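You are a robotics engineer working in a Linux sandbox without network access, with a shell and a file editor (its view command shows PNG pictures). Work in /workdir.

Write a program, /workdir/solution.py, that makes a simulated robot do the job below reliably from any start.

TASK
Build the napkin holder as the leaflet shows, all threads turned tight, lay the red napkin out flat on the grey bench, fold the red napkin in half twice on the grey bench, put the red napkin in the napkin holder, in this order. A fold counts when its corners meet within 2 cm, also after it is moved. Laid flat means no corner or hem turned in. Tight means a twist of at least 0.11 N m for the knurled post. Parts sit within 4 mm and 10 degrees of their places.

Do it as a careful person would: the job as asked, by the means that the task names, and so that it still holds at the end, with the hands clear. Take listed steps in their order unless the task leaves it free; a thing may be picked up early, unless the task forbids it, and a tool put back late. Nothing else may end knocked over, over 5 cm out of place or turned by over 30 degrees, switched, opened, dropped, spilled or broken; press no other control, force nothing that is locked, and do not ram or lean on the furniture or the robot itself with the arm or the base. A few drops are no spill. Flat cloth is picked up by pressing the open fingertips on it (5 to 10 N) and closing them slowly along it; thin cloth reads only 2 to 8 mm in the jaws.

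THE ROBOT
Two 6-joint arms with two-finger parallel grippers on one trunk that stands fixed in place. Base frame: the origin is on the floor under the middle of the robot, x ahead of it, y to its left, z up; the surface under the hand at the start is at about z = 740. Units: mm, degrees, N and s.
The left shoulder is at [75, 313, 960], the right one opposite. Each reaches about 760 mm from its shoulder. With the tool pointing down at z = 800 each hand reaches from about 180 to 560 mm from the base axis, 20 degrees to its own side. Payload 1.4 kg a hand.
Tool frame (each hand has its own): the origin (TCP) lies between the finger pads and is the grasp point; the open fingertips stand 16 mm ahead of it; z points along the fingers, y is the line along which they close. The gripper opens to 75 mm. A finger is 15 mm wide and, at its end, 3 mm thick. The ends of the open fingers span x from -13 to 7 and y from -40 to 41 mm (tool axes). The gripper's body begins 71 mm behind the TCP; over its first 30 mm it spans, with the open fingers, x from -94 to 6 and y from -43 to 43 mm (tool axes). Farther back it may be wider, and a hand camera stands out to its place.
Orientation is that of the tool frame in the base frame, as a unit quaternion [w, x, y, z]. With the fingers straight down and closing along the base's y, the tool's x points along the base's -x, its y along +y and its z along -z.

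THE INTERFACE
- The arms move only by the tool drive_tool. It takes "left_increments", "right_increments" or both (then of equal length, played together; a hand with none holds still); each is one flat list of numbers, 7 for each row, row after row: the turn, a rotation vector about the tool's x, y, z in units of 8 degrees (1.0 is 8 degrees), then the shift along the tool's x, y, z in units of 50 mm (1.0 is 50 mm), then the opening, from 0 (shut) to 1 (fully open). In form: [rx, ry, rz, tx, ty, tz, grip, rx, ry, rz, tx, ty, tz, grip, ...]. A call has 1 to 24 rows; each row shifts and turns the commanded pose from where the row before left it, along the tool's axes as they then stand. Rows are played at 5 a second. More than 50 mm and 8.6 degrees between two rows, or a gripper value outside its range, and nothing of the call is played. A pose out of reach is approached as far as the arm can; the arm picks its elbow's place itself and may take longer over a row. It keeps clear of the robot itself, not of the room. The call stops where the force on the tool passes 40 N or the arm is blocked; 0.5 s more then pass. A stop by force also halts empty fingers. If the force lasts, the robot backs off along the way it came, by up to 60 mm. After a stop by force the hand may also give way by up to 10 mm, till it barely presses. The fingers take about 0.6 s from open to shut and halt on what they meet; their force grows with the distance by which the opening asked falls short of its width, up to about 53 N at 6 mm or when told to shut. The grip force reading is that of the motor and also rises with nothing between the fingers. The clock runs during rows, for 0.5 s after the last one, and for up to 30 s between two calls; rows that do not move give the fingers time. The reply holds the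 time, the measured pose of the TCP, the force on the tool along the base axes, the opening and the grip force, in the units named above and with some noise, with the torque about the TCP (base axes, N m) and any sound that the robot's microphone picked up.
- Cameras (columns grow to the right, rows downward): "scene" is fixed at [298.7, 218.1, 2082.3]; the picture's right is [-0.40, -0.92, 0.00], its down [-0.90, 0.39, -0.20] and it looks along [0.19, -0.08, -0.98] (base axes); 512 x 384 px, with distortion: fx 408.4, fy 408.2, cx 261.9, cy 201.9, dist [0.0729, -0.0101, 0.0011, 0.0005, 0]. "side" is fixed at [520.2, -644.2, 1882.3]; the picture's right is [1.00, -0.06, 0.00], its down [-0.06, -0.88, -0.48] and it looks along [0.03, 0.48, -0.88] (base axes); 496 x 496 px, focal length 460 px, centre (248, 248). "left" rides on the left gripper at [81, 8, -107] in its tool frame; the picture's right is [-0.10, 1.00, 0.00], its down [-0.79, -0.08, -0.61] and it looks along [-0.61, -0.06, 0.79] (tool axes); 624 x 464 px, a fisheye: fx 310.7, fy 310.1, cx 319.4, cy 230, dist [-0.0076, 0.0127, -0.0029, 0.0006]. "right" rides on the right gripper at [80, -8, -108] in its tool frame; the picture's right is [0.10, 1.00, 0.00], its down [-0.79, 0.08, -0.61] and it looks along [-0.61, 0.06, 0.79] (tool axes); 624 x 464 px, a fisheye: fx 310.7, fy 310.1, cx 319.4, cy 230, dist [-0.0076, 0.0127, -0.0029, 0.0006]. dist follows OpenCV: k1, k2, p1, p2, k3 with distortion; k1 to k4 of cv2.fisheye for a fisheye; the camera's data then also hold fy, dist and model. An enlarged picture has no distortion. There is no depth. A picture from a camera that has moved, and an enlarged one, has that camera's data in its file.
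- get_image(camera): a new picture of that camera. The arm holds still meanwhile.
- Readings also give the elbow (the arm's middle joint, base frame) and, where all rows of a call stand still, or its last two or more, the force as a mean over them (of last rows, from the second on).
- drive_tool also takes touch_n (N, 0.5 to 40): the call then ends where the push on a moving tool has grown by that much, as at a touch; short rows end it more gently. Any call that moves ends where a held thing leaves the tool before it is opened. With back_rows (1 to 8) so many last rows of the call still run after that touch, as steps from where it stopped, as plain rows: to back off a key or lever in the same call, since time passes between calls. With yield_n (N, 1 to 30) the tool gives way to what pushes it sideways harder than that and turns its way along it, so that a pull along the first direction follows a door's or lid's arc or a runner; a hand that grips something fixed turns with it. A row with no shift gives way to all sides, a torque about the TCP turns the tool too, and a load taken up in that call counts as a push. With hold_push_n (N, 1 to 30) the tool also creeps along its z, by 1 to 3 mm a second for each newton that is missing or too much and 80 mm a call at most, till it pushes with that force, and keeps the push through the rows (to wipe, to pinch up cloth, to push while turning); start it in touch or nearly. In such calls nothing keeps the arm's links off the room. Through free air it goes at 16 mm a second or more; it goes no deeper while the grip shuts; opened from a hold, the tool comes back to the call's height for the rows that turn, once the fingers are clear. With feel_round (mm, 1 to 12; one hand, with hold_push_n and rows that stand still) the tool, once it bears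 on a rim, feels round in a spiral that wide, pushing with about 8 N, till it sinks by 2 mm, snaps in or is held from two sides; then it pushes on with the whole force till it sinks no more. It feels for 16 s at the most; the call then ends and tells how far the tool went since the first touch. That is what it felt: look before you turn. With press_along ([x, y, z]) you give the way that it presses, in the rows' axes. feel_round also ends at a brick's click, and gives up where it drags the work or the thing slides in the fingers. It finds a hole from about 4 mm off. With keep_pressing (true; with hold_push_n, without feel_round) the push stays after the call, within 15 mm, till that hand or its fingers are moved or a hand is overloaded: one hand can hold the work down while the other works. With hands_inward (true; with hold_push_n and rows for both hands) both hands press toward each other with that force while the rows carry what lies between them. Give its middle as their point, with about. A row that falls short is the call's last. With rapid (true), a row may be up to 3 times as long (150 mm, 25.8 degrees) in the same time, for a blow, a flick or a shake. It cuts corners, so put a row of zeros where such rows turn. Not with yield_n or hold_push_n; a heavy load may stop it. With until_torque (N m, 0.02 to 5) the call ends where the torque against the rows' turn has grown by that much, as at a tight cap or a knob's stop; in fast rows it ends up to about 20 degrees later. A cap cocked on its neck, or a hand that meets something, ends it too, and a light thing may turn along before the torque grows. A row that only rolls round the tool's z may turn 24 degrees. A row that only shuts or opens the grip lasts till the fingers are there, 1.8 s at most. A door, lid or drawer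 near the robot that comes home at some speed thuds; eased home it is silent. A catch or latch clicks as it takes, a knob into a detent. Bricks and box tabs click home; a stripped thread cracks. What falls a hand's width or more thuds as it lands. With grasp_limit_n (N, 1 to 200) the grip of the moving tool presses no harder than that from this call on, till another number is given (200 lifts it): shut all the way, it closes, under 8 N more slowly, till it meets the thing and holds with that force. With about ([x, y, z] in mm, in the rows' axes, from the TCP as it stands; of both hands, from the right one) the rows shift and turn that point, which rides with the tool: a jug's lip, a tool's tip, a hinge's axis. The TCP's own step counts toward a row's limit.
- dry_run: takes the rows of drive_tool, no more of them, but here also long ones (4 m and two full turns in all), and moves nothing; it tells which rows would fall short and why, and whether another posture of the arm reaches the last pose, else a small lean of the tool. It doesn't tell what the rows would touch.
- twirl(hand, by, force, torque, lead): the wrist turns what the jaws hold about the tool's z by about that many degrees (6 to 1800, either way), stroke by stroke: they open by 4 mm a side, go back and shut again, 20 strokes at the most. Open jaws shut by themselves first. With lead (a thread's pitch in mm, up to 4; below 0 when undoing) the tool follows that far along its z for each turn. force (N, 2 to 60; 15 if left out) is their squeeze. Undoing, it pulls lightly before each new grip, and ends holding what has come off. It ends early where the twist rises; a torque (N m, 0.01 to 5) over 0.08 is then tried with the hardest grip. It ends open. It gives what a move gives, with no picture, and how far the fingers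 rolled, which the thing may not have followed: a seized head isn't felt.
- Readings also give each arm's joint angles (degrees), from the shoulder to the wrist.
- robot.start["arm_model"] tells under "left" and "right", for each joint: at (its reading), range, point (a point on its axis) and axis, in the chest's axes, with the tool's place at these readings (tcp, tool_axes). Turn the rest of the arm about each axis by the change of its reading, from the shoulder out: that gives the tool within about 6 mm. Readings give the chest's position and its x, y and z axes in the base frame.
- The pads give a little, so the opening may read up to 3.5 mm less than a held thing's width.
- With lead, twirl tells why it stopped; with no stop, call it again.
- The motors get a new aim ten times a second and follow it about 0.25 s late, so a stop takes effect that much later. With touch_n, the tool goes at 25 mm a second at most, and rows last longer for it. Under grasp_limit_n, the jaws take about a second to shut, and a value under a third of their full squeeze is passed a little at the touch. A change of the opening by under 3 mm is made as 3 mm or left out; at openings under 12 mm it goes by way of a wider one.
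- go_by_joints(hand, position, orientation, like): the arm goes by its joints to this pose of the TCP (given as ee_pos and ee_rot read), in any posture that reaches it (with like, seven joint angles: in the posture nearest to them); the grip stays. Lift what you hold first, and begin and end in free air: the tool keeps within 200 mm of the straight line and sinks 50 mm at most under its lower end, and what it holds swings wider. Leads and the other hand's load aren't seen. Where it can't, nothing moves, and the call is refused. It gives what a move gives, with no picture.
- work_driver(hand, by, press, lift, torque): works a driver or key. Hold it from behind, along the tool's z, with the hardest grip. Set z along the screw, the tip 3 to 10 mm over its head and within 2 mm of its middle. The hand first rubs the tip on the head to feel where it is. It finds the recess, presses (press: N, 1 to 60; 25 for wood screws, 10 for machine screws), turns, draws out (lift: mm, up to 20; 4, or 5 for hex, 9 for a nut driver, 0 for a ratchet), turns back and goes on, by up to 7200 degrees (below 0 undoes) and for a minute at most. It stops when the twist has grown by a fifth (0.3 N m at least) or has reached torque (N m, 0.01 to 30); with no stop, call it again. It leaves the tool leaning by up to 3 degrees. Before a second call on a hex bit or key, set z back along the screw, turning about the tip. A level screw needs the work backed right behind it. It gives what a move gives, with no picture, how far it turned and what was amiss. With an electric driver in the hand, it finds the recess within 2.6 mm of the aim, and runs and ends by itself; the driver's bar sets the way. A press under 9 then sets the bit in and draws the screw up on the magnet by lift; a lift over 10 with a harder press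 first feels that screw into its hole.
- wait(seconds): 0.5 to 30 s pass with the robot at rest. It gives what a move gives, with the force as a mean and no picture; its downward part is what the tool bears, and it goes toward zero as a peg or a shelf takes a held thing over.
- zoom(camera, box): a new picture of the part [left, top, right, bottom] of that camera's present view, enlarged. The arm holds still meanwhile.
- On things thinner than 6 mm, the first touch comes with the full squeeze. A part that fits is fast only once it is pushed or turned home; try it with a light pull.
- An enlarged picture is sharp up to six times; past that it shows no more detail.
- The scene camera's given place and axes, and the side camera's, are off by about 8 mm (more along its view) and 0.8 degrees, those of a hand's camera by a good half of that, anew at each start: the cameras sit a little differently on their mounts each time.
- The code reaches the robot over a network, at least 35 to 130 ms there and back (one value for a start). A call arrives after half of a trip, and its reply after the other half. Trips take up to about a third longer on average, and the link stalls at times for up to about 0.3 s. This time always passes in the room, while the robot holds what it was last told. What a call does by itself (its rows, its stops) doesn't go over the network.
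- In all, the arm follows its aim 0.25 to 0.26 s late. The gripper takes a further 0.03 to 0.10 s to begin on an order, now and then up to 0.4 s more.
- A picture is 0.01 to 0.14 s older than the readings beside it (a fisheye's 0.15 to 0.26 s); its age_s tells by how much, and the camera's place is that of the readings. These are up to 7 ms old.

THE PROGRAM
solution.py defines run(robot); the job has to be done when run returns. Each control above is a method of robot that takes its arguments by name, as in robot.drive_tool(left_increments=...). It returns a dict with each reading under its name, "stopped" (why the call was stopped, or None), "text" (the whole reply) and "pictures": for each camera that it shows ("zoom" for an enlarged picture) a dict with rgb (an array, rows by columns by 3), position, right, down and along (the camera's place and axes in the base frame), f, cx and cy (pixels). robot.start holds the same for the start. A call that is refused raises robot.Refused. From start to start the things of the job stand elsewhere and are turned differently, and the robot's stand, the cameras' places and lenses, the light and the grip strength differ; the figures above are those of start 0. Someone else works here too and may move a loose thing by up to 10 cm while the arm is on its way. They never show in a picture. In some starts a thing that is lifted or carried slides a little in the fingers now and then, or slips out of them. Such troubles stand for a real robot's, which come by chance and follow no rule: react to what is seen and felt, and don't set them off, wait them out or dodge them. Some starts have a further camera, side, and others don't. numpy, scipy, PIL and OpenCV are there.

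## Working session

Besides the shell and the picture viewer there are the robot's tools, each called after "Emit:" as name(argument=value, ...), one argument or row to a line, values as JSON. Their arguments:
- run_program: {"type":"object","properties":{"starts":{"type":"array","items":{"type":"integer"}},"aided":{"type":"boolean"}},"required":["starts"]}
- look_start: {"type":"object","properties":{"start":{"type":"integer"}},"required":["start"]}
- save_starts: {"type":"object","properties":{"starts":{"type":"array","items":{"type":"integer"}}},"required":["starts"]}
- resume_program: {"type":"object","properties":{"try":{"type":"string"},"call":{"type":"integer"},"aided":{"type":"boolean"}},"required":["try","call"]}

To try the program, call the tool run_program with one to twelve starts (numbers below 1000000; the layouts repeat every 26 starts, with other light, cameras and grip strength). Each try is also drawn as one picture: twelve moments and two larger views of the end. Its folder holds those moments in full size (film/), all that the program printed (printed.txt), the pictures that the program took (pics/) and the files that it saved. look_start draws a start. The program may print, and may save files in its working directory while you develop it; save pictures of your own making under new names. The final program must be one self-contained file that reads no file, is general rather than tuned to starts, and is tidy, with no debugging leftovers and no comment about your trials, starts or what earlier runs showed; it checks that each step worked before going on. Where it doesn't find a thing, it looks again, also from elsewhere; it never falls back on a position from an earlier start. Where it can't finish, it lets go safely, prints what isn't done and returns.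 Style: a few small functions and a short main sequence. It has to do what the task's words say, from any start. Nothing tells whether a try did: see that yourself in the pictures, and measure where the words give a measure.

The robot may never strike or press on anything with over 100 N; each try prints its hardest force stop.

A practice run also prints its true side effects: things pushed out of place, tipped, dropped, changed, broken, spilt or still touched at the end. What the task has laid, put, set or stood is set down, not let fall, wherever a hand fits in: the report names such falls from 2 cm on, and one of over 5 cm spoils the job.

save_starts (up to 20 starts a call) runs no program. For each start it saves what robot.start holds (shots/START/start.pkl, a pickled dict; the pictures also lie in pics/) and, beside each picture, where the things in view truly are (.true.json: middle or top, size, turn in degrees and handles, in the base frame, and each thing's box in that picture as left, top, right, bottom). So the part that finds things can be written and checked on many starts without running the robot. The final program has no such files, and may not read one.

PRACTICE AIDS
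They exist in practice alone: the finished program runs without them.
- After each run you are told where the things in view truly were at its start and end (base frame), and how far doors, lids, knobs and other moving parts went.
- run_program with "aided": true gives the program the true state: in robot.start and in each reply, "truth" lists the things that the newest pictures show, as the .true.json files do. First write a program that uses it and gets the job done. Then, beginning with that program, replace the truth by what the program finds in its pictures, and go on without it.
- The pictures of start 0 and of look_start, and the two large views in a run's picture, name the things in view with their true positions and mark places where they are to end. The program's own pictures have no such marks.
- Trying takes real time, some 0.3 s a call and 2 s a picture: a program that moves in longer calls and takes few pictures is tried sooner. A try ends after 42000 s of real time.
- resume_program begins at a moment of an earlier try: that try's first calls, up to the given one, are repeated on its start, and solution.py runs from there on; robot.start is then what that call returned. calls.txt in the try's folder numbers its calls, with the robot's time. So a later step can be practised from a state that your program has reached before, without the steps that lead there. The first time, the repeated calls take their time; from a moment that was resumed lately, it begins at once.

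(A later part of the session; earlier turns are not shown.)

```bash
cd /workdir; cat src/a_geometry.py src/a_vision.py src/a_zshapes.py
```

```text
"""Build the napkin holder, spread the red napkin, fold it twice and lay it in the holder."""
import functools
import itertools

import cv2
import numpy as np
from scipy import ndimage
from scipy.optimize import least_squares
from scipy.spatial.transform import Rotation

# ---------------------------------------------------------------- geometry
# Poses are 4 x 4 matrices in the base frame; lengths are in mm, angles in degrees.

BENCH_Z = 740.0
X, Y, Z = np.eye(3)
DOWN = np.diag([-1.0, 1.0, -1.0, 1.0])


class Failed(Exception):
    """A step did not work."""


def unit(v):
    v = np.asarray(v, float)
    return v / np.maximum(np.linalg.norm(v, axis=-1, keepdims=True), 1e-9)


def norm(v):
    return np.linalg.norm(v, axis=-1)


def wrap(degrees):
    return (degrees + 180.0) % 360.0 - 180.0


def heading(v):
    return float(np.degrees(np.arctan2(v[1], v[0])))


def pose(position=(0, 0, 0), rotation=None):
    out = np.eye(4)
    out[:3, 3] = position
    if rotation is not None:
        out[:3, :3] = rotation[:3, :3]
    return out


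def shift(x=0.0, y=0.0, z=0.0):
    return pose((x, y, z))


def turn(axis, degrees):
    return pose(rotation=cv2.Rodrigues(np.radians(degrees) * unit(axis))[0])


def twist(v):
    """The pose for a shift (first three) and a rotation vector (last three)."""
    return pose(v[:3], cv2.Rodrigues(np.radians(np.asarray(v[3:6], float)))[0])


def untwist(t):
    return np.r_[t[:3, 3], Rotation.from_matrix(t[:3, :3]).as_rotvec(degrees=True)]


def inv(t):
    return pose(-t[:3, :3].T @ t[:3, 3], t[:3, :3].T)


def carry(t, points):
    return np.asarray(points, float) @ t[:3, :3].T + t[:3, 3]


def at(t):
    return t[:3, 3].copy()


def moved(t, by):
    return pose(at(t) + by, t)


def blend(a, b, share):
    step = untwist(inv(a) @ b)
    return a @ twist(step * share)


def apart(a, b):
    """Distance and angle between two poses."""
    step = untwist(inv(a) @ b)
    return norm(step[:3]), norm(step[3:])


def flat_pose(x, y, yaw, z=BENCH_Z):
    return shift(x, y, z) @ turn(Z, yaw)


def frame(position, z_axis, y_hint):
    z_axis = unit(z_axis)
    x_axis = unit(np.cross(y_hint, z_axis))
    return pose(position, np.c_[x_axis, np.cross(z_axis, x_axis), z_axis])


# ---------------------------------------------------------------- arm kinematics
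# Joint angles are those of the right arm; the left arm is its mirror image.

JOINT_LOW = np.array([-148.0, -88, 2, -88, 2, -118])
JOINT_HIGH = np.array([173.0, 118, 175, 88, 178, 118])
UPPER_ARM, FOREARM, FOREARM_CRANK = 264.0, 252.24, 13.76
WRIST_DROP, WRIST_IN_TOOL = 74.0, np.array([-44.0, 0.0, -166.3])


def shoulder(side):
    return np.array([60.0, 300.0 * side, 960.0])


def arm_frames(side, q):
    """Poses of the shoulder, elbow, wrist and tool; side is 1 for left and -1 for right."""
    upper = pose(shoulder(side)) @ turn(Z, -side * q[0]) @ shift(20) @ turn(Y, q[1])
    fore = upper @ shift(z=UPPER_ARM) @ turn(Y, q[2] - 90)
    wrist = fore @ shift(245, 0, 60) @ turn(Y, q[3] - 90)
    hand = wrist @ shift(z=-WRIST_DROP) @ turn(X, side * (q[4] - 90)) @ turn(Z, side * q[5])
    return upper, fore, wrist, hand @ DOWN @ pose(-WRIST_IN_TOOL)


def forward(side, q):
    return arm_frames(side, q)[-1]


def inverse(side, tools):
    """Joint angles for one or many tool poses; the elbow bends backward where out of reach."""
    rot = tools[..., :3, :3]
    w = tools[..., :3, 3] + rot @ WRIST_IN_TOOL - shoulder(side)
    swing = np.arctan2(w[..., 1], w[..., 0])
    c, s = np.cos(swing)[..., None], np.sin(swing)[..., None]
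    rot = rot @ DOWN[:3, :3]
    row0, row1 = c * rot[..., 0, :] + s * rot[..., 1, :], c * rot[..., 1, :] - s * rot[..., 0, :]
    pitch = np.arctan2(row0[..., 2], rot[..., 2, 2])
    lean = np.arcsin(np.clip(-row1[..., 2], -1, 1))
    roll = np.arctan2(row1[..., 0], row1[..., 1])
    r = np.hypot(w[..., 0], w[..., 1]) - 20 + WRIST_DROP * np.sin(pitch)
    z = w[..., 2] + WRIST_DROP * np.cos(pitch)
    d2 = r * r + z * z
    cosine = (d2 - UPPER_ARM ** 2 - FOREARM ** 2) / (2 * UPPER_ARM * FOREARM)
    elbow = np.sign(1 - cosine) * np.arccos(np.clip(1 - np.abs(1 - cosine), -1, 1))
    lift = np.arctan2(r, z) - np.arctan2(FOREARM * np.sin(elbow), UPPER_ARM + FOREARM * np.cos(elbow))
    q = np.degrees(np.stack([-side * swing, lift, elbow, pitch - lift - elbow, side * lean, side * roll], -1))
    return q + [0, 0, FOREARM_CRANK, 180 - FOREARM_CRANK, 90, 0]


def joint_slack(q):
    """Degrees left to the nearest joint stop, with 3 mm of spare reach counted as one; negative where out of reach."""
    room = np.minimum(q - JOINT_LOW, JOINT_HIGH - q)
    bend = np.radians(q[..., 2] - FOREARM_CRANK)
    room[..., 2] = np.minimum(JOINT_HIGH[2] - q[..., 2], np.sign(bend) * (UPPER_ARM + FOREARM) * (1 - np.cos(bend / 2)) / 3)
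    return room.min(-1)


# ---------------------------------------------------------------- pictures

class View:
    """A picture with its camera; the camera's axes are right, down and along."""

    def __init__(self, data):
        self.rgb = np.ascontiguousarray(data["rgb"])
        axes = np.c_[data["right"], data["down"], data["along"]]
        self.pose = pose(data["position"], Rotation.from_matrix(axes).as_matrix())
        self.focal = np.array([data["f"], data.get("fy", data["f"])])
        self.centre = np.array([data["cx"], data["cy"]]) - 0.5
        self.dist = np.asarray(data.get("dist", np.zeros(5)), float)
        self.fisheye = data.get("model") == "fisheye"
        self.size = np.array(self.rgb.shape[1::-1])
        self.tones = {}
        self.hand = self.tool = self.width = None

    def project(self, points):
        return self.pixels(carry(inv(self.pose), points))

    def pixels(self, p):
        """Pixels of points given in the camera's own frame."""
        k = self.dist
        if self.fisheye:
            r = np.maximum(norm(p[..., :2]), 1e-9)
            a = np.arctan2(r, p[..., 2])
            flat = p[..., :2] * (a * np.polyval([k[3], k[2], k[1], k[0], 1], a * a) / r)[..., None]
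        else:
            flat = np.clip(p[..., :2] / np.maximum(p[..., 2:], 1e-3), -2, 2)
            x, y = flat[..., 0], flat[..., 1]
            r2 = x * x + y * y
            skew = np.stack([2 * k[2] * x * y + k[3] * (r2 + 2 * x * x), k[2] * (r2 + 2 * y * y) + 2 * k[3] * x * y], -1)
            flat = flat * np.polyval([k[4], k[1], k[0], 1], r2)[..., None] + skew
        return flat * self.focal + self.centre

    def rays(self, pixels):
        pixels = np.asarray(pixels, float)
        flat = (pixels - self.centre) / self.focal
        k = self.dist
        if self.fisheye:
            r = np.maximum(norm(flat), 1e-9)
            a = r
            for _ in range(5):
                a = r / np.polyval([k[3], k[2], k[1], k[0], 1], a * a)
            local = np.concatenate([flat * (np.sin(a) / r)[..., None], np.cos(a)[..., None]], -1)
        else:
            flat = cv2.undistortPoints(flat.reshape(-1, 1, 2), np.eye(3), k).reshape(flat.shape)
            local = unit(np.concatenate([flat, np.ones_like(flat[..., :1])], -1))
        return local @ self.pose[:3, :3].T

    def on_level(self, pixels, z):
        rays = self.rays(pixels)
        return at(self.pose) + rays * ((z - self.pose[2, 3]) / rays[..., 2:])

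    def inside(self, pixels, margin=2):
        return np.all((pixels >= margin) & (pixels <= self.size - 1 - margin), -1)


def sample(image, pixels):
    """Picture values at fractional pixels, given as rows by columns by 2."""
    return cv2.remap(image, np.asarray(pixels, np.float32), None, cv2.INTER_LINEAR)


# ---------------------------------------------------------------- fitting shapes to pictures

class Solid:
    """A convex piece of a thing. `look` names the colour that sets it off; with None it only hides."""

    def __init__(self, points, look=None, hides=True):
        self.points, self.look, self.hides = np.asarray(points, float), look, hides

    def placed(self, t, look=None):
        return Solid(carry(t, self.points), look, self.hides)

    def outline(self):
        """Ends of the silhouette's edges as seen from the origin, and their outward normals."""
        rays = unit(self.points)
        axis = unit(rays.mean(0))
        for _ in range(30):
            if (rays @ axis).min() > 0.08:
                break
            axis = unit(axis + 0.1 * rays[(rays @ axis).argmin()])
        flat = rays @ frame((0, 0, 0), axis, np.eye(3)[np.abs(axis).argmin()])[:3, :3]
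        order = cv2.convexHull(np.float32(1000 * flat[:, :2] / flat[:, 2:]), returnPoints=False)[:, 0]
        start, end = self.points[order], self.points[np.roll(order, -1)]
        return start, end, unit(np.cross(end, start))


def box(x, y, z):
    return np.array(list(itertools.product(x, y, z)), float)


def rod(a, b, radius, sides=20):
    a, b = np.asarray(a, float), np.asarray(b, float)
    axes = frame(a, b - a, np.eye(3)[np.abs(b - a).argmin()])[:3, :2]
    angles = np.linspace(0, 2 * np.pi, sides, endpoint=False)
    ring = radius * 1.008 * np.c_[np.cos(angles), np.sin(angles)] @ axes.T
    return np.r_[a + ring, b + ring]


def tone(view, look):
    """A picture that is high where the given look is."""
    if look not in view.tones:
        r, g, b = np.log(cv2.GaussianBlur(view.rgb.astype(np.float32), (0, 0), 0.7) + 20).transpose(2, 0, 1)
        view.tones[look] = {"wood": r - b, "metal": b - r, "dark": -(r + g + b) / 4, "light": (r + g + b) / 4,
                            "teal": (g + b) / 2 - r, "red": r - g}[look]
    return view.tones[look]


class Unknown:
    """A pose to be estimated: a guess and its uncertainty along and about its own axes."""

    def __init__(self, guess, mm, degrees):
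        self.guess = guess
        self.spread = np.maximum(np.r_[np.broadcast_to(mm, 3), np.broadcast_to(degrees, 3)], 1e-3)
        self.step = np.zeros(6)

    @property
    def value(self):
        return self.guess @ twist(self.step * self.spread)


def resolve(chain):
    out = np.eye(4)
    for link in chain:
        out = out @ (link.value if isinstance(link, Unknown) else link)
    return out


class Sight:
    """A shape in a picture. The camera's pose and the shape's are products of poses and Unknowns."""

    def __init__(self, view, camera, body, solids, screens=()):
        self.view, self.camera, self.body, self.solids, self.screens = view, camera, body, solids, screens

    def relation(self):
        return inv(resolve(self.camera)) @ resolve(self.body)

    def contour(self, spacing):
        """Points of the unhidden silhouette in the camera's frame, with tangents, normals and looks."""
        to_camera = inv(resolve(self.camera))
        solids = [s.placed(to_camera @ resolve(self.body), s.look) for s in self.solids]
        solids += [s.placed(to_camera @ resolve(chain)) for chain, shape in self.screens for s in shape]
        solids = [s for s in solids if s.points[:, 2].max() > 5]
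        outlines = [s.outline() for s in solids]
        found = [np.zeros((0, 11))]
        for index, (solid, (start, end, normal)) in enumerate(zip(solids, outlines)):
            if solid.look:
                ends = np.cumsum(norm(unit(end) - unit(start))) * self.view.focal[0]
                marks = np.arange(0.5 * spacing, ends[-1], max(spacing, ends[-1] / 400))
                place = np.interp(marks, np.r_[0, ends], np.arange(len(ends) + 1))
                k = place.astype(int)
                points = start[k] + (end[k] - start[k]) * (place - k)[:, None]
                found.append(np.c_[points, unit(end[k] - start[k]), normal[k], np.full((len(k), 2), [index, LOOKS.index(solid.look)])])
        found = np.concatenate(found)
        keep = self.view.inside(self.view.pixels(found[:, :3]), 4)
        for index, (solid, (_, _, normal)) in enumerate(zip(solids, outlines)):
            if solid.hides:
                gap = (unit(found[:, :3]) @ normal.T).max(1)
                keep &= (found[:, 9] == index) | (gap > (1.5 if solid.look else 3.0) / self.view.focal[0])
        found = found[keep]
        return found[:, :3], found[:, 3:6], found[:, 6:9], found[:, 10].astype(int)

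    def search(self, reach):
        """Look for each silhouette point's edge within `reach` pixels of where it is expected."""
        points, tangents, normals, looks = self.contour(4.0)
        self.expected = len(points)
        steps = np.arange(-np.ceil(reach) - 2, np.ceil(reach) + 2.5)
        rays = unit(points)[:, None] + normals[:, None] * steps[:, None] / self.view.focal[0]
        pixels = self.view.pixels(rays)
        profile = np.zeros(rays.shape[:2])
        for look in set(looks):
            profile[looks == look] = sample(tone(self.view, LOOKS[look]), pixels[looks == look])
        drop = (profile[:, :-2] - profile[:, 2:]) * self.view.inside(pixels[:, 1:-1])
        peak = (drop[:, 1:-1] >= drop[:, :-2]) & (drop[:, 1:-1] > drop[:, 2:]) & (drop[:, 1:-1] > 0.05)
        score = peak * np.sqrt(np.clip(drop[:, 1:-1], 0, 0.4)) * (1 - 0.5 * (steps[2:-2] / (reach + 1)) ** 2)
        good = np.flatnonzero(score.max(1, initial=0) > 0)
        k = score[good].argmax(1) + 1
        a, b, c = (drop[good, k + i] for i in (-1, 0, 1))
        offset = steps[k + 1] + 0.5 * (a - c) / (a - 2 * b + c - 1e-9)
        self.rays = unit(unit(points[good]) + normals[good] * offset[:, None] / self.view.focal[0])
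        back = inv(self.relation())
        self.points, self.tangents = carry(back, points[good]), tangents[good] @ back[:3, :3].T
        self.pixel_size = norm(points[good]) / self.view.focal[0]
        self.noise = np.hypot(0.5, 0.25 / self.pixel_size)

    def misses(self):
        """Distances in pixels from the found edges to the shape's outline."""
        t = self.relation()
        normals = unit(np.cross(self.tangents @ t[:3, :3].T, carry(t, self.points)))
        return (normals * self.rays).sum(1) * self.view.focal[0]

    def matched(self):
        return int((np.abs(self.misses()) < 2.5 * self.noise).sum())


LOOKS = ("wood", "metal", "dark", "light", "teal", "red")


def fit(sights, unknowns, reaches):
    """Move the Unknowns till the outlines lie on the pictures' edges; returns the share that do."""
    for reach in reaches:
        for sight in sights:
            sight.search(reach)
        noise = np.concatenate([s.noise for s in sights])
        for _ in range(3):
            misses = np.concatenate([s.misses() for s in sights])
            slopes = []
            for unknown, axis in itertools.product(unknowns, range(6)):
                unknown.step[axis] += 0.01
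                slopes.append((np.concatenate([s.misses() for s in sights]) - misses) / 0.01)
                unknown.step[axis] -= 0.01
            scale = np.hypot(1.5 * noise, 0.3 * reach)
            weight = 1 / (1 + (misses / scale) ** 2) ** 2 / (2 * scale) ** 2
            slopes, steps = np.array(slopes), np.concatenate([u.step for u in unknowns])
            spread = np.linalg.inv((slopes * weight) @ slopes.T + np.eye(len(steps)))
            steps -= spread @ ((slopes * weight) @ misses + steps)
            for i, unknown in enumerate(unknowns):
                own = slice(6 * i, 6 * i + 6)
                unknown.step, unknown.covariance = steps[own], spread[own, own] * np.outer(unknown.spread, unknown.spread)
    return sum(s.matched() for s in sights) / max(20, sum(s.expected for s in sights))


def trace(sights, name):
    pass


# ---------------------------------------------------------------- shapes

FINGER_TIP = np.array([[6.0, 0.3, 16], [-5.7, 0.3, 16], [6.0, 2.8, 16], [-5.7, 2.8, 16], [6.55, 0.3, 12.1], [6.55, 3.2, 12.1],
                       [6.56, 0.3, -11.3], [6.56, 7.4, -11.3], [-26.8, 0.3, -11.3]])
FINGER_ROOT = np.r_[FINGER_TIP[-3:], [[6.7, 5.1, -53], [6.7, 24.8, -53], [-52.4, 5.1, -44.1]]]


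def gripper(width, look=None):
    """The hand as its own camera sees it."""
    fingers = [Solid((part + [0, width / 2, 0]) * [1, s, 1], look) for s in (1, -1) for part in (FINGER_TIP, FINGER_ROOT)]
    return fingers + [Solid(box((-60, 10), (-width / 2 - 32, width / 2 + 32), (-100, -52)))]


BENCH_SIZE = np.array([790.0, 1190.0])
HOLDER_HALF, HOLDER_TOP = 142.0, 8.0
BOARD_HALF, BOARD_TOP = np.array([75.0, 150.0]), 9.0
SOCKET_X, SOCKET_Y, SOCKET_TOP = 131.0, 81.0, 25.0
STUD_X, STUD_Y, STUD_TOP = 60.0, 131.0, 18.0
SLOT_Y, SLOT_TOP = -130.5, 21.0

HOLDER = ([Solid(box((-HOLDER_HALF, HOLDER_HALF), (-HOLDER_HALF, HOLDER_HALF), (0, HOLDER_TOP)), "wood", hides=False),
           Solid(box((-39, 39), (SLOT_Y - 6, SLOT_Y + 6), (HOLDER_TOP, SLOT_TOP)), "dark")]
          + [Solid(rod((x, y, HOLDER_TOP), (x, y, SOCKET_TOP), 8, 8))
             for x in (-SOCKET_X, SOCKET_X) for y in (-SOCKET_Y, SOCKET_Y)])
STUDS = [Solid(np.r_[rod((x, STUD_Y, HOLDER_TOP), (x, STUD_Y, STUD_TOP - 1), 3), rod((x, STUD_Y, 9), (x, STUD_Y, STUD_TOP), 2)], "metal")
         for x in (-STUD_X, STUD_X)]
BOARD = [Solid(box((-BOARD_HALF[0], BOARD_HALF[0]), (-BOARD_HALF[1], BOARD_HALF[1]), (0, BOARD_TOP)), "wood", hides=False)]
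BOARD += [Solid(rod((x, y, BOARD_TOP), (x, y, 31), 9, 8)) for x in (-35, 35) for y in (-22, 140)]
BOARD += [Solid(box((-24, 24), (-135, -121), (BOARD_TOP, 22)))]


class Block:
    """An obstacle: a box about a pose, grown by a radius."""

    def __init__(self, centre, half, radius=0.0):
        self.back, self.half, self.radius = inv(centre), np.asarray(half, float), radius
        self.centre, self.reach = at(centre), norm(self.half) + radius

    def distance(self, points):
        over = np.abs(carry(self.back, points)) - self.half
        return norm(np.maximum(over, 0)) + np.minimum(over.max(-1), 0) - self.radius


def capsule(a, b, radius):
    a, b = np.asarray(a, float), np.asarray(b, float)
    return Block(frame((a + b) / 2, b - a, np.eye(3)[np.abs(b - a).argmin()]), (0, 0, norm(b - a) / 2), radius)


def hand_balls(width):
    """Balls (centre, radius) that cover the hand and wrist, in the tool's frame."""
    balls = []
    for z, low, thick in ((14, -5, 3), (7, -9, 4.5), (0, -14, 5.5), (-10, -22, 7.5), (-20, -30, 11.5),
                          (-32, -40, 16), (-46, -56, 22), (-60, -92, 25)):
        radius = thick / 2
        for x in np.linspace(low + radius, 7 - radius, int((7 - low) / max(thick, 7)) + 2):
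            balls += [(x, s * (width / 2 + radius), z, radius) for s in (1, -1)]
    balls += [(x, y, -84, 17) for x in (-76, -44, -12) for y in (-30, 0, 30)]
    balls += [(-44, 0, z, 34) for z in (-115, -145)] + [(-44, 0, -180, 46), (-44, 0, -225, 50)]
    balls += [(x, 0, -120, 10) for x in (10, 30, 50, 70)] + [(90, 0, -118, 28)]
    return np.array(balls)
```

```bash
cd /workdir; cat src/b_robot.py src/c_plan.py
```

```text
# ---------------------------------------------------------------- moving the arms

JAW_SPAN = 75.0
JOINT_STIFFNESS = np.array([1.2, 1.2, 1.2, 0.3, 0.2, 0.2])  # N m per degree


class Hand:
    """One arm. Poses are true ones: the motors' readings corrected by `offsets` and `base`."""

    def __init__(self, rig, name, side):
        self.rig, self.name, self.side = rig, name, side
        self.offsets, self.base = np.zeros(6), np.zeros(3)
        self.update(rig.robot.start)
        self.command = self.read.copy()
        self.opening = self.width
        self.mount = inv(self.read) @ View(rig.robot.start["pictures"][name]).pose
        self.part = self.grasp = None

    def update(self, reply):
        w, x, y, z = reply[self.name + "_ee_rot"]
        self.read = pose(reply[self.name + "_ee_pos"], Rotation.from_quat([x, y, z, w]).as_matrix())
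        self.width = reply[self.name + "_grip_width"]
        self.force = np.array(reply.get(self.name + "_mean force", reply[self.name + "_wrist_force"]))

    def true(self, read):
        q = inverse(self.side, read)
        return moved(forward(self.side, q + self.offsets) @ inv(forward(self.side, q)) @ read, self.base)

    def motors(self, tool):
        """What the motors read at a true pose."""
        q = self.joints(tool)
        return forward(self.side, q) @ inv(forward(self.side, q + self.offsets)) @ moved(tool, -self.base)

    def joints(self, tools):
        """Motor angles for one or many true poses."""
        tools = np.array(tools)
        tools[..., :3, 3] -= self.base
        return inverse(self.side, tools) - self.offsets

    def slack(self, tools):
        return joint_slack(self.joints(tools))

    @property
    def pose(self):
        return self.true(self.read)

    @property
    def aim(self):
        return self.true(self.command)

    def line(self, goal, step=45.0, start=None):
        """Poses along the straight way to the goal."""
        start = self.aim if start is None else start
        length, angle = apart(start, goal)
        count = int(max(1, np.ceil(length / step), np.ceil(angle / 7.5)))
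        return [blend(start, goal, (i + 1) / count) for i in range(count)]

    def arc(self, goal, start=None):
        """Poses along the way on which all joints turn evenly."""
        start = self.aim if start is None else start
        q0, q1 = self.joints(start), self.joints(goal)
        count = max(2, int(np.abs(q1 - q0).max() / 7))
        while True:
            path = [moved(forward(self.side, q + self.offsets), self.base) for q in np.linspace(q0, q1, count + 1)]
            steps = np.array([apart(a, b) for a, b in zip(path, path[1:])]).max(0) / [45, 7.5]
            if steps.max() <= 1:
                return path[1:]
            count = max(count + 1, int(count * steps.max()))

    def rows(self, path):
        """Turn (pose, opening) pairs into increments, and advance the commanded pose."""
        out = []
        for goal, opening in path:
            if self.slack(goal) < -8:
                raise Failed(f"the {self.name} hand cannot reach {at(goal).round()}")
            command = self.motors(goal)
            step = untwist(inv(self.command) @ command)
            out += [*(step[3:] / 8), *(step[:3] / 50), np.clip(opening / JAW_SPAN, 0, 1)]
            self.command, self.opening = command, opening
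        return [float(v) for v in out]

    def follow(self, poses, opening=None, **options):
        opening = self.opening if opening is None else opening
        return self.rig.drive({self: [(p, opening) for p in poses]}, **options)

    def go(self, goal, step=45.0, opening=None, **options):
        return self.follow(self.line(goal, step), opening, **options)

    def nudge(self, by, step=45.0, **options):
        return self.go(moved(self.aim, by), step, **options)

    def jaws(self, opening, **options):
        """Set the opening and give the fingers time."""
        self.follow([self.aim] * 2, opening, **options)
        return self.width

    def settle(self, goal, within=1.0, tries=5):
        return self.rig.settle({self: goal}, within, tries)

    def corrected(self, goal, gain=0.8):
        """The aim that should bring the soft joints from where they rest to the goal."""
        q = self.joints(self.aim) + gain * (self.joints(goal) - self.joints(self.pose))
        aim = moved(forward(self.side, q + self.offsets), self.base) if joint_slack(q) > 0 else goal
        return aim if apart(aim, goal)[0] < 18 else goal

    def pushing(self, tool, force, point=(0, 0, 0)):
        """The aim that makes the soft joints bear on something at this pose with a force at a point of the tool."""
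        q = self.joints(tool) + self.offsets
        ways = [carry(forward(self.side, q + 0.01 * e) - forward(self.side, q), point) for e in np.eye(6)]
        torques = np.array(ways) @ force / np.radians(0.01) / 1000
        return moved(forward(self.side, q + torques / JOINT_STIFFNESS), self.base)

    def picture(self):
        return self.mounted(self.rig.picture(self.name))

    def mounted(self, view):
        view.hand, view.tool, view.width = self, self.pose, self.width
        view.pose = view.tool @ self.mount
        return view


class Rig:
    """The robot with both hands and its cameras."""

    def __init__(self, robot):
        self.robot = robot
        self.left, self.right = Hand(self, "left", 1), Hand(self, "right", -1)
        self.hands = (self.left, self.right)
        self.scene_pose = View(robot.start["pictures"]["scene"]).pose

    def other(self, hand):
        return self.left if hand is self.right else self.right

    def update(self, reply):
        for hand in self.hands:
            hand.update(reply)
        self.reply = reply
        return reply

    def drive(self, paths, **options):
        """Play (pose, opening) pairs for one or both hands; returns why they were cut short, if they were."""
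        count = max(len(path) for path in paths.values())
        paths = {hand: path + path[-1:] * (count - len(path)) for hand, path in paths.items()}
        for first in range(0, count, 24):
            rows = {hand.name + "_increments": hand.rows(path[first:first + 24]) for hand, path in paths.items()}
            reply = self.update(self.robot.drive_tool(**rows, **options))
            short = [hand for hand in paths if hand.name + " hand out of reach" in reply["text"]]
            for hand in paths if reply["stopped"] else short:
                hand.command = hand.read.copy()
            if reply["stopped"] or short:
                return reply["stopped"] or "out of reach"
        return None

    def settle(self, goals, within=1.0, tries=5):
        """Correct the aims till the hands rest at their goals."""
        for _ in range(tries):
            off = {hand: goal for hand, goal in goals.items()
                   if np.any(np.array(apart(hand.pose, goal)) > [within, 0.5 * within])}
            if not off:
                break
            self.drive({hand: [(p, hand.opening) for p in hand.line(hand.corrected(goal))] for hand, goal in off.items()})

    def picture(self, camera):
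        return View(self.robot.get_image(camera=camera)["pictures"][camera])

    def overview(self):
        view = self.picture("scene")
        view.pose = self.scene_pose
        return view

    def zoom(self, view, points, least=80):
        """An enlarged picture of the part of a view that holds the points."""
        pixels = np.clip(view.project(points), 0, view.size)
        half = np.maximum(np.ptp(pixels, axis=0) / 2 + 6, least / 2 * view.size / view.size.max())
        half = np.minimum(half, view.size / 2)
        middle = np.clip((pixels.min(0) + pixels.max(0)) / 2, half, view.size - half)
        corners = [int(round(v)) for v in np.r_[middle - half, middle + half]]
        camera = view.hand.name if view.hand else "scene"
        near = View(self.robot.zoom(camera=camera, box=corners)["pictures"]["zoom"])
        near.pose, near.hand, near.tool, near.width = view.pose, view.hand, view.tool, view.width
        return near


# ---------------------------------------------------------------- the room, and ways through it

TRUNK = [Block(shift(0, 0, 822), (148, 420, 22)), Block(shift(0, 0, 1000), (0, 0, 600), 45)]


class Room:
    """What is known of the bench and the things on it."""

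    def __init__(self, robot):
        self.rig = Rig(robot)
        self.bench = self.holder = self.board = None
        self.parts, self.heap, self.clutter = [], [], []

    def fixtures(self):
        """The trunk and bench, and walls that may stand beside and behind the bench."""
        x, y = BENCH_SIZE / 2
        return TRUNK + [Block(self.bench @ shift(z=-200), (x, y, 200)),
                        Block(self.bench @ shift(y=y + 215), (2000, 200, 2000)),
                        Block(self.bench @ shift(x=x + 200), (200, 2000, 2000))]

    def holds(self, part):
        return any(hand.part is part for hand in self.rig.hands)

    def obstacles(self, without=()):
        blocks = self.fixtures() + self.heap + self.clutter
        if self.holder is not None:
            blocks += [Block(self.holder, (HOLDER_HALF, HOLDER_HALF, HOLDER_TOP)), Block(self.board, (*BOARD_HALF, BOARD_TOP))]
            blocks += [capsule(*carry(self.board, [(x, y, 5), (x, y, 24)]), 8) for x in (-35, 35) for y in (-22, 140)]
            blocks += [capsule(*carry(self.holder, [(x, y, 5), (x, y, SOCKET_TOP - 6)]), 7)
                       for x in (-SOCKET_X, SOCKET_X) for y in (-SOCKET_Y, SOCKET_Y)]
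            blocks += [Block(self.holder @ shift(y=SLOT_Y), (39, 6, SLOT_TOP)), Block(self.board @ shift(y=-128), (24, 7, 22))]
            blocks += [Block(self.holder @ shift(x, STUD_Y), (0, 0, STUD_TOP - 3), 3) for x in (-STUD_X, STUD_X)]
            blocks += [Block(self.board @ shift(x, -75), (0, 0, 16), 3) for x in (-41, 41)]
        for part in self.parts:
            if part not in without and part.pose is not None and not self.holds(part):
                blocks += part.blocks()
        return blocks

    def clearance(self, hand, tools, width=None, without=(), other=None, load=True):
        """For each tool pose, the least distance from the hand and its load to anything else."""
        tools = np.asarray(tools).reshape(-1, 4, 4)
        balls = hand_balls(hand.opening if width is None else width)
        if hand.part is not None and load:
            balls = np.r_[balls, place_balls(hand.grasp, hand.part.balls)]
        points = np.einsum("nij,kj->nki", tools[:, :3, :3], balls[:, :3]) + tools[:, None, :3, 3]
        least = np.full(len(tools), 200.0)
        for block in self.obstacles(without):
            near = norm(tools[:, :3, 3] - block.centre) < block.reach + 340
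            if near.any():
                least[near] = np.minimum(least[near], (block.distance(points[near]) - balls[:, 3]).min(1))
        partner = self.rig.other(hand)
        if other is not False:
            theirs = arm_balls(partner, partner.aim if other is None else other) + [0, 0, 0, 20]
            theirs = theirs[theirs[:, 3] > 29]
            least = np.minimum(least, (norm(points[:, balls[:, 3] > 9, None] - theirs[:, :3])
                                       - balls[balls[:, 3] > 9, 3:] - theirs[:, 3]).min((1, 2)))
        return least


def place_balls(t, balls):
    return np.c_[carry(t, balls[:, :3]), balls[:, 3]]


def arm_balls(hand, tool, width=None):
    upper, fore, wrist, _ = arm_frames(hand.side, hand.joints(tool))
    links = np.r_[np.linspace(at(upper), at(fore), 5), np.linspace(at(fore), at(wrist), 5)]
    return np.r_[place_balls(tool, hand_balls(hand.opening if width is None else width)), np.c_[links, np.full(10, 64.0)]]


def route(room, hand, goal, margin=12.0):
    """A free way through the air to the goal, as poses."""
    start = hand.aim
    ends = room.clearance(hand, [start, goal])
    best, best_gap = None, -np.inf
    aside = hand.side * 110 * Y + 40 * Z
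    for leave, arrive, by_home in ((0, 0, 0), (50 * Z, 50 * Z, 0), (0, 90 * Z, 0), (90 * Z, 0, 0), (110 * Z, 110 * Z, 0),
                                   (0, aside, 0), (aside, 0, 0), (aside, aside, 0), (-80 * start[:3, 2], 0, 0),
                                   (-80 * start[:3, 2], -80 * goal[:3, 2], 0), (60 * Z, 60 * Z, 1), (0, 0, 1)):
        stops = [moved(start, leave), *[rest_pose(hand)] * by_home, moved(goal, arrive)]
        if np.any(hand.slack(stops) < np.minimum(0.5, hand.slack([start, *[start] * by_home, goal]) - 0.1)):
            continue
        path = hand.line(stops[0]) if np.any(leave) else []
        for a, b in zip(stops, stops[1:]):
            path += hand.arc(b, a)
        path += hand.line(goal, start=stops[-1]) if np.any(arrive) else []
        dense = [blend(a, b, share) for a, b in zip([start] + path, path) for share in (0.5, 1.0)]
        gone = np.array([[apart(p, end)[0] for end in (start, goal)] for p in dense])
        wanted = np.minimum(margin, (ends - 2 + 0.15 * gone).min(1))
        gap = (room.clearance(hand, dense) - wanted).min()
        if gap > best_gap:
            best, best_gap = path, gap
        if gap >= 0:
            break
    if best_gap < -8:
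        raise Failed(f"no free way for the {hand.name} hand to {at(goal).round()}")
    return best


def travel(room, hand, goal, opening=None):
    for _ in range(3):
        path = route(room, hand, goal)
        if not hand.follow(path + path[-1:], opening):
            length, angle = apart(hand.pose, goal)
            if length < 9 and angle < 2.2:
                return
            hand.command = hand.read.copy()
    raise Failed(f"the {hand.name} hand is blocked")


def rest_pose(hand):
    return shift(290, 340 * hand.side, 960) @ DOWN


def rest(room, *hands):
    for hand in hands:
        if apart(hand.aim, rest_pose(hand))[0] > 15:
            travel(room, hand, rest_pose(hand))


def attitudes(tilts=(0, 15, 30, 45), step=15):
    """Tool orientations that lean from straight down by the given angles."""
    leans = [np.eye(4)] * (0 in tilts) + [turn(turn(Z, a)[:3, 0], t) for t in tilts if t for a in range(0, 360, 30)]
    return np.array([lean @ turn(Z, yaw) @ DOWN for lean in leans for yaw in range(0, 360, step)])


ATTITUDES = attitudes((0, 15, 30, 45, 60, 75))


def lookouts(room, hand, point, distances, lowest=850.0, gaze=(-0.3, 0, 1)):
    """Free, reachable tool poses whose camera has the point in the open part of its picture."""
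    tools = np.concatenate([ATTITUDES] * len(distances))
    sight = np.repeat(distances, len(ATTITUDES))[:, None] * unit(gaze) + at(hand.mount)
    tools[:, :3, 3] = point - np.einsum("nij,nj->ni", tools[:, :3, :3], sight)
    tools = tools[(hand.slack(tools) > 5) & (tools[:, 2, 3] > lowest)]
    return tools[room.clearance(hand, tools, JAW_SPAN if hand.part is None else None) > 25] if len(tools) else tools


def gaze_of(hand, tools, point):
    return unit(point - (tools @ hand.mount)[..., :3, 3])


def look_at(room, hand, point, distance, along=-Z, lowest=850.0):
    """Move a hand's camera so that it sees the point along about the given direction."""
    for stretch in (1.0, 1.3, 1.7, 2.3):
        tools = lookouts(room, hand, point, [distance * stretch], lowest)
        if len(tools):
            effort = np.abs(hand.joints(tools) - hand.joints(hand.aim)).sum(1)
            travel(room, hand, tools[np.argmax(gaze_of(hand, tools, point) @ unit(along) - effort / 1500)])
            return hand.picture()
    raise Failed(f"the {hand.name} hand cannot look at {point.round()}")
```

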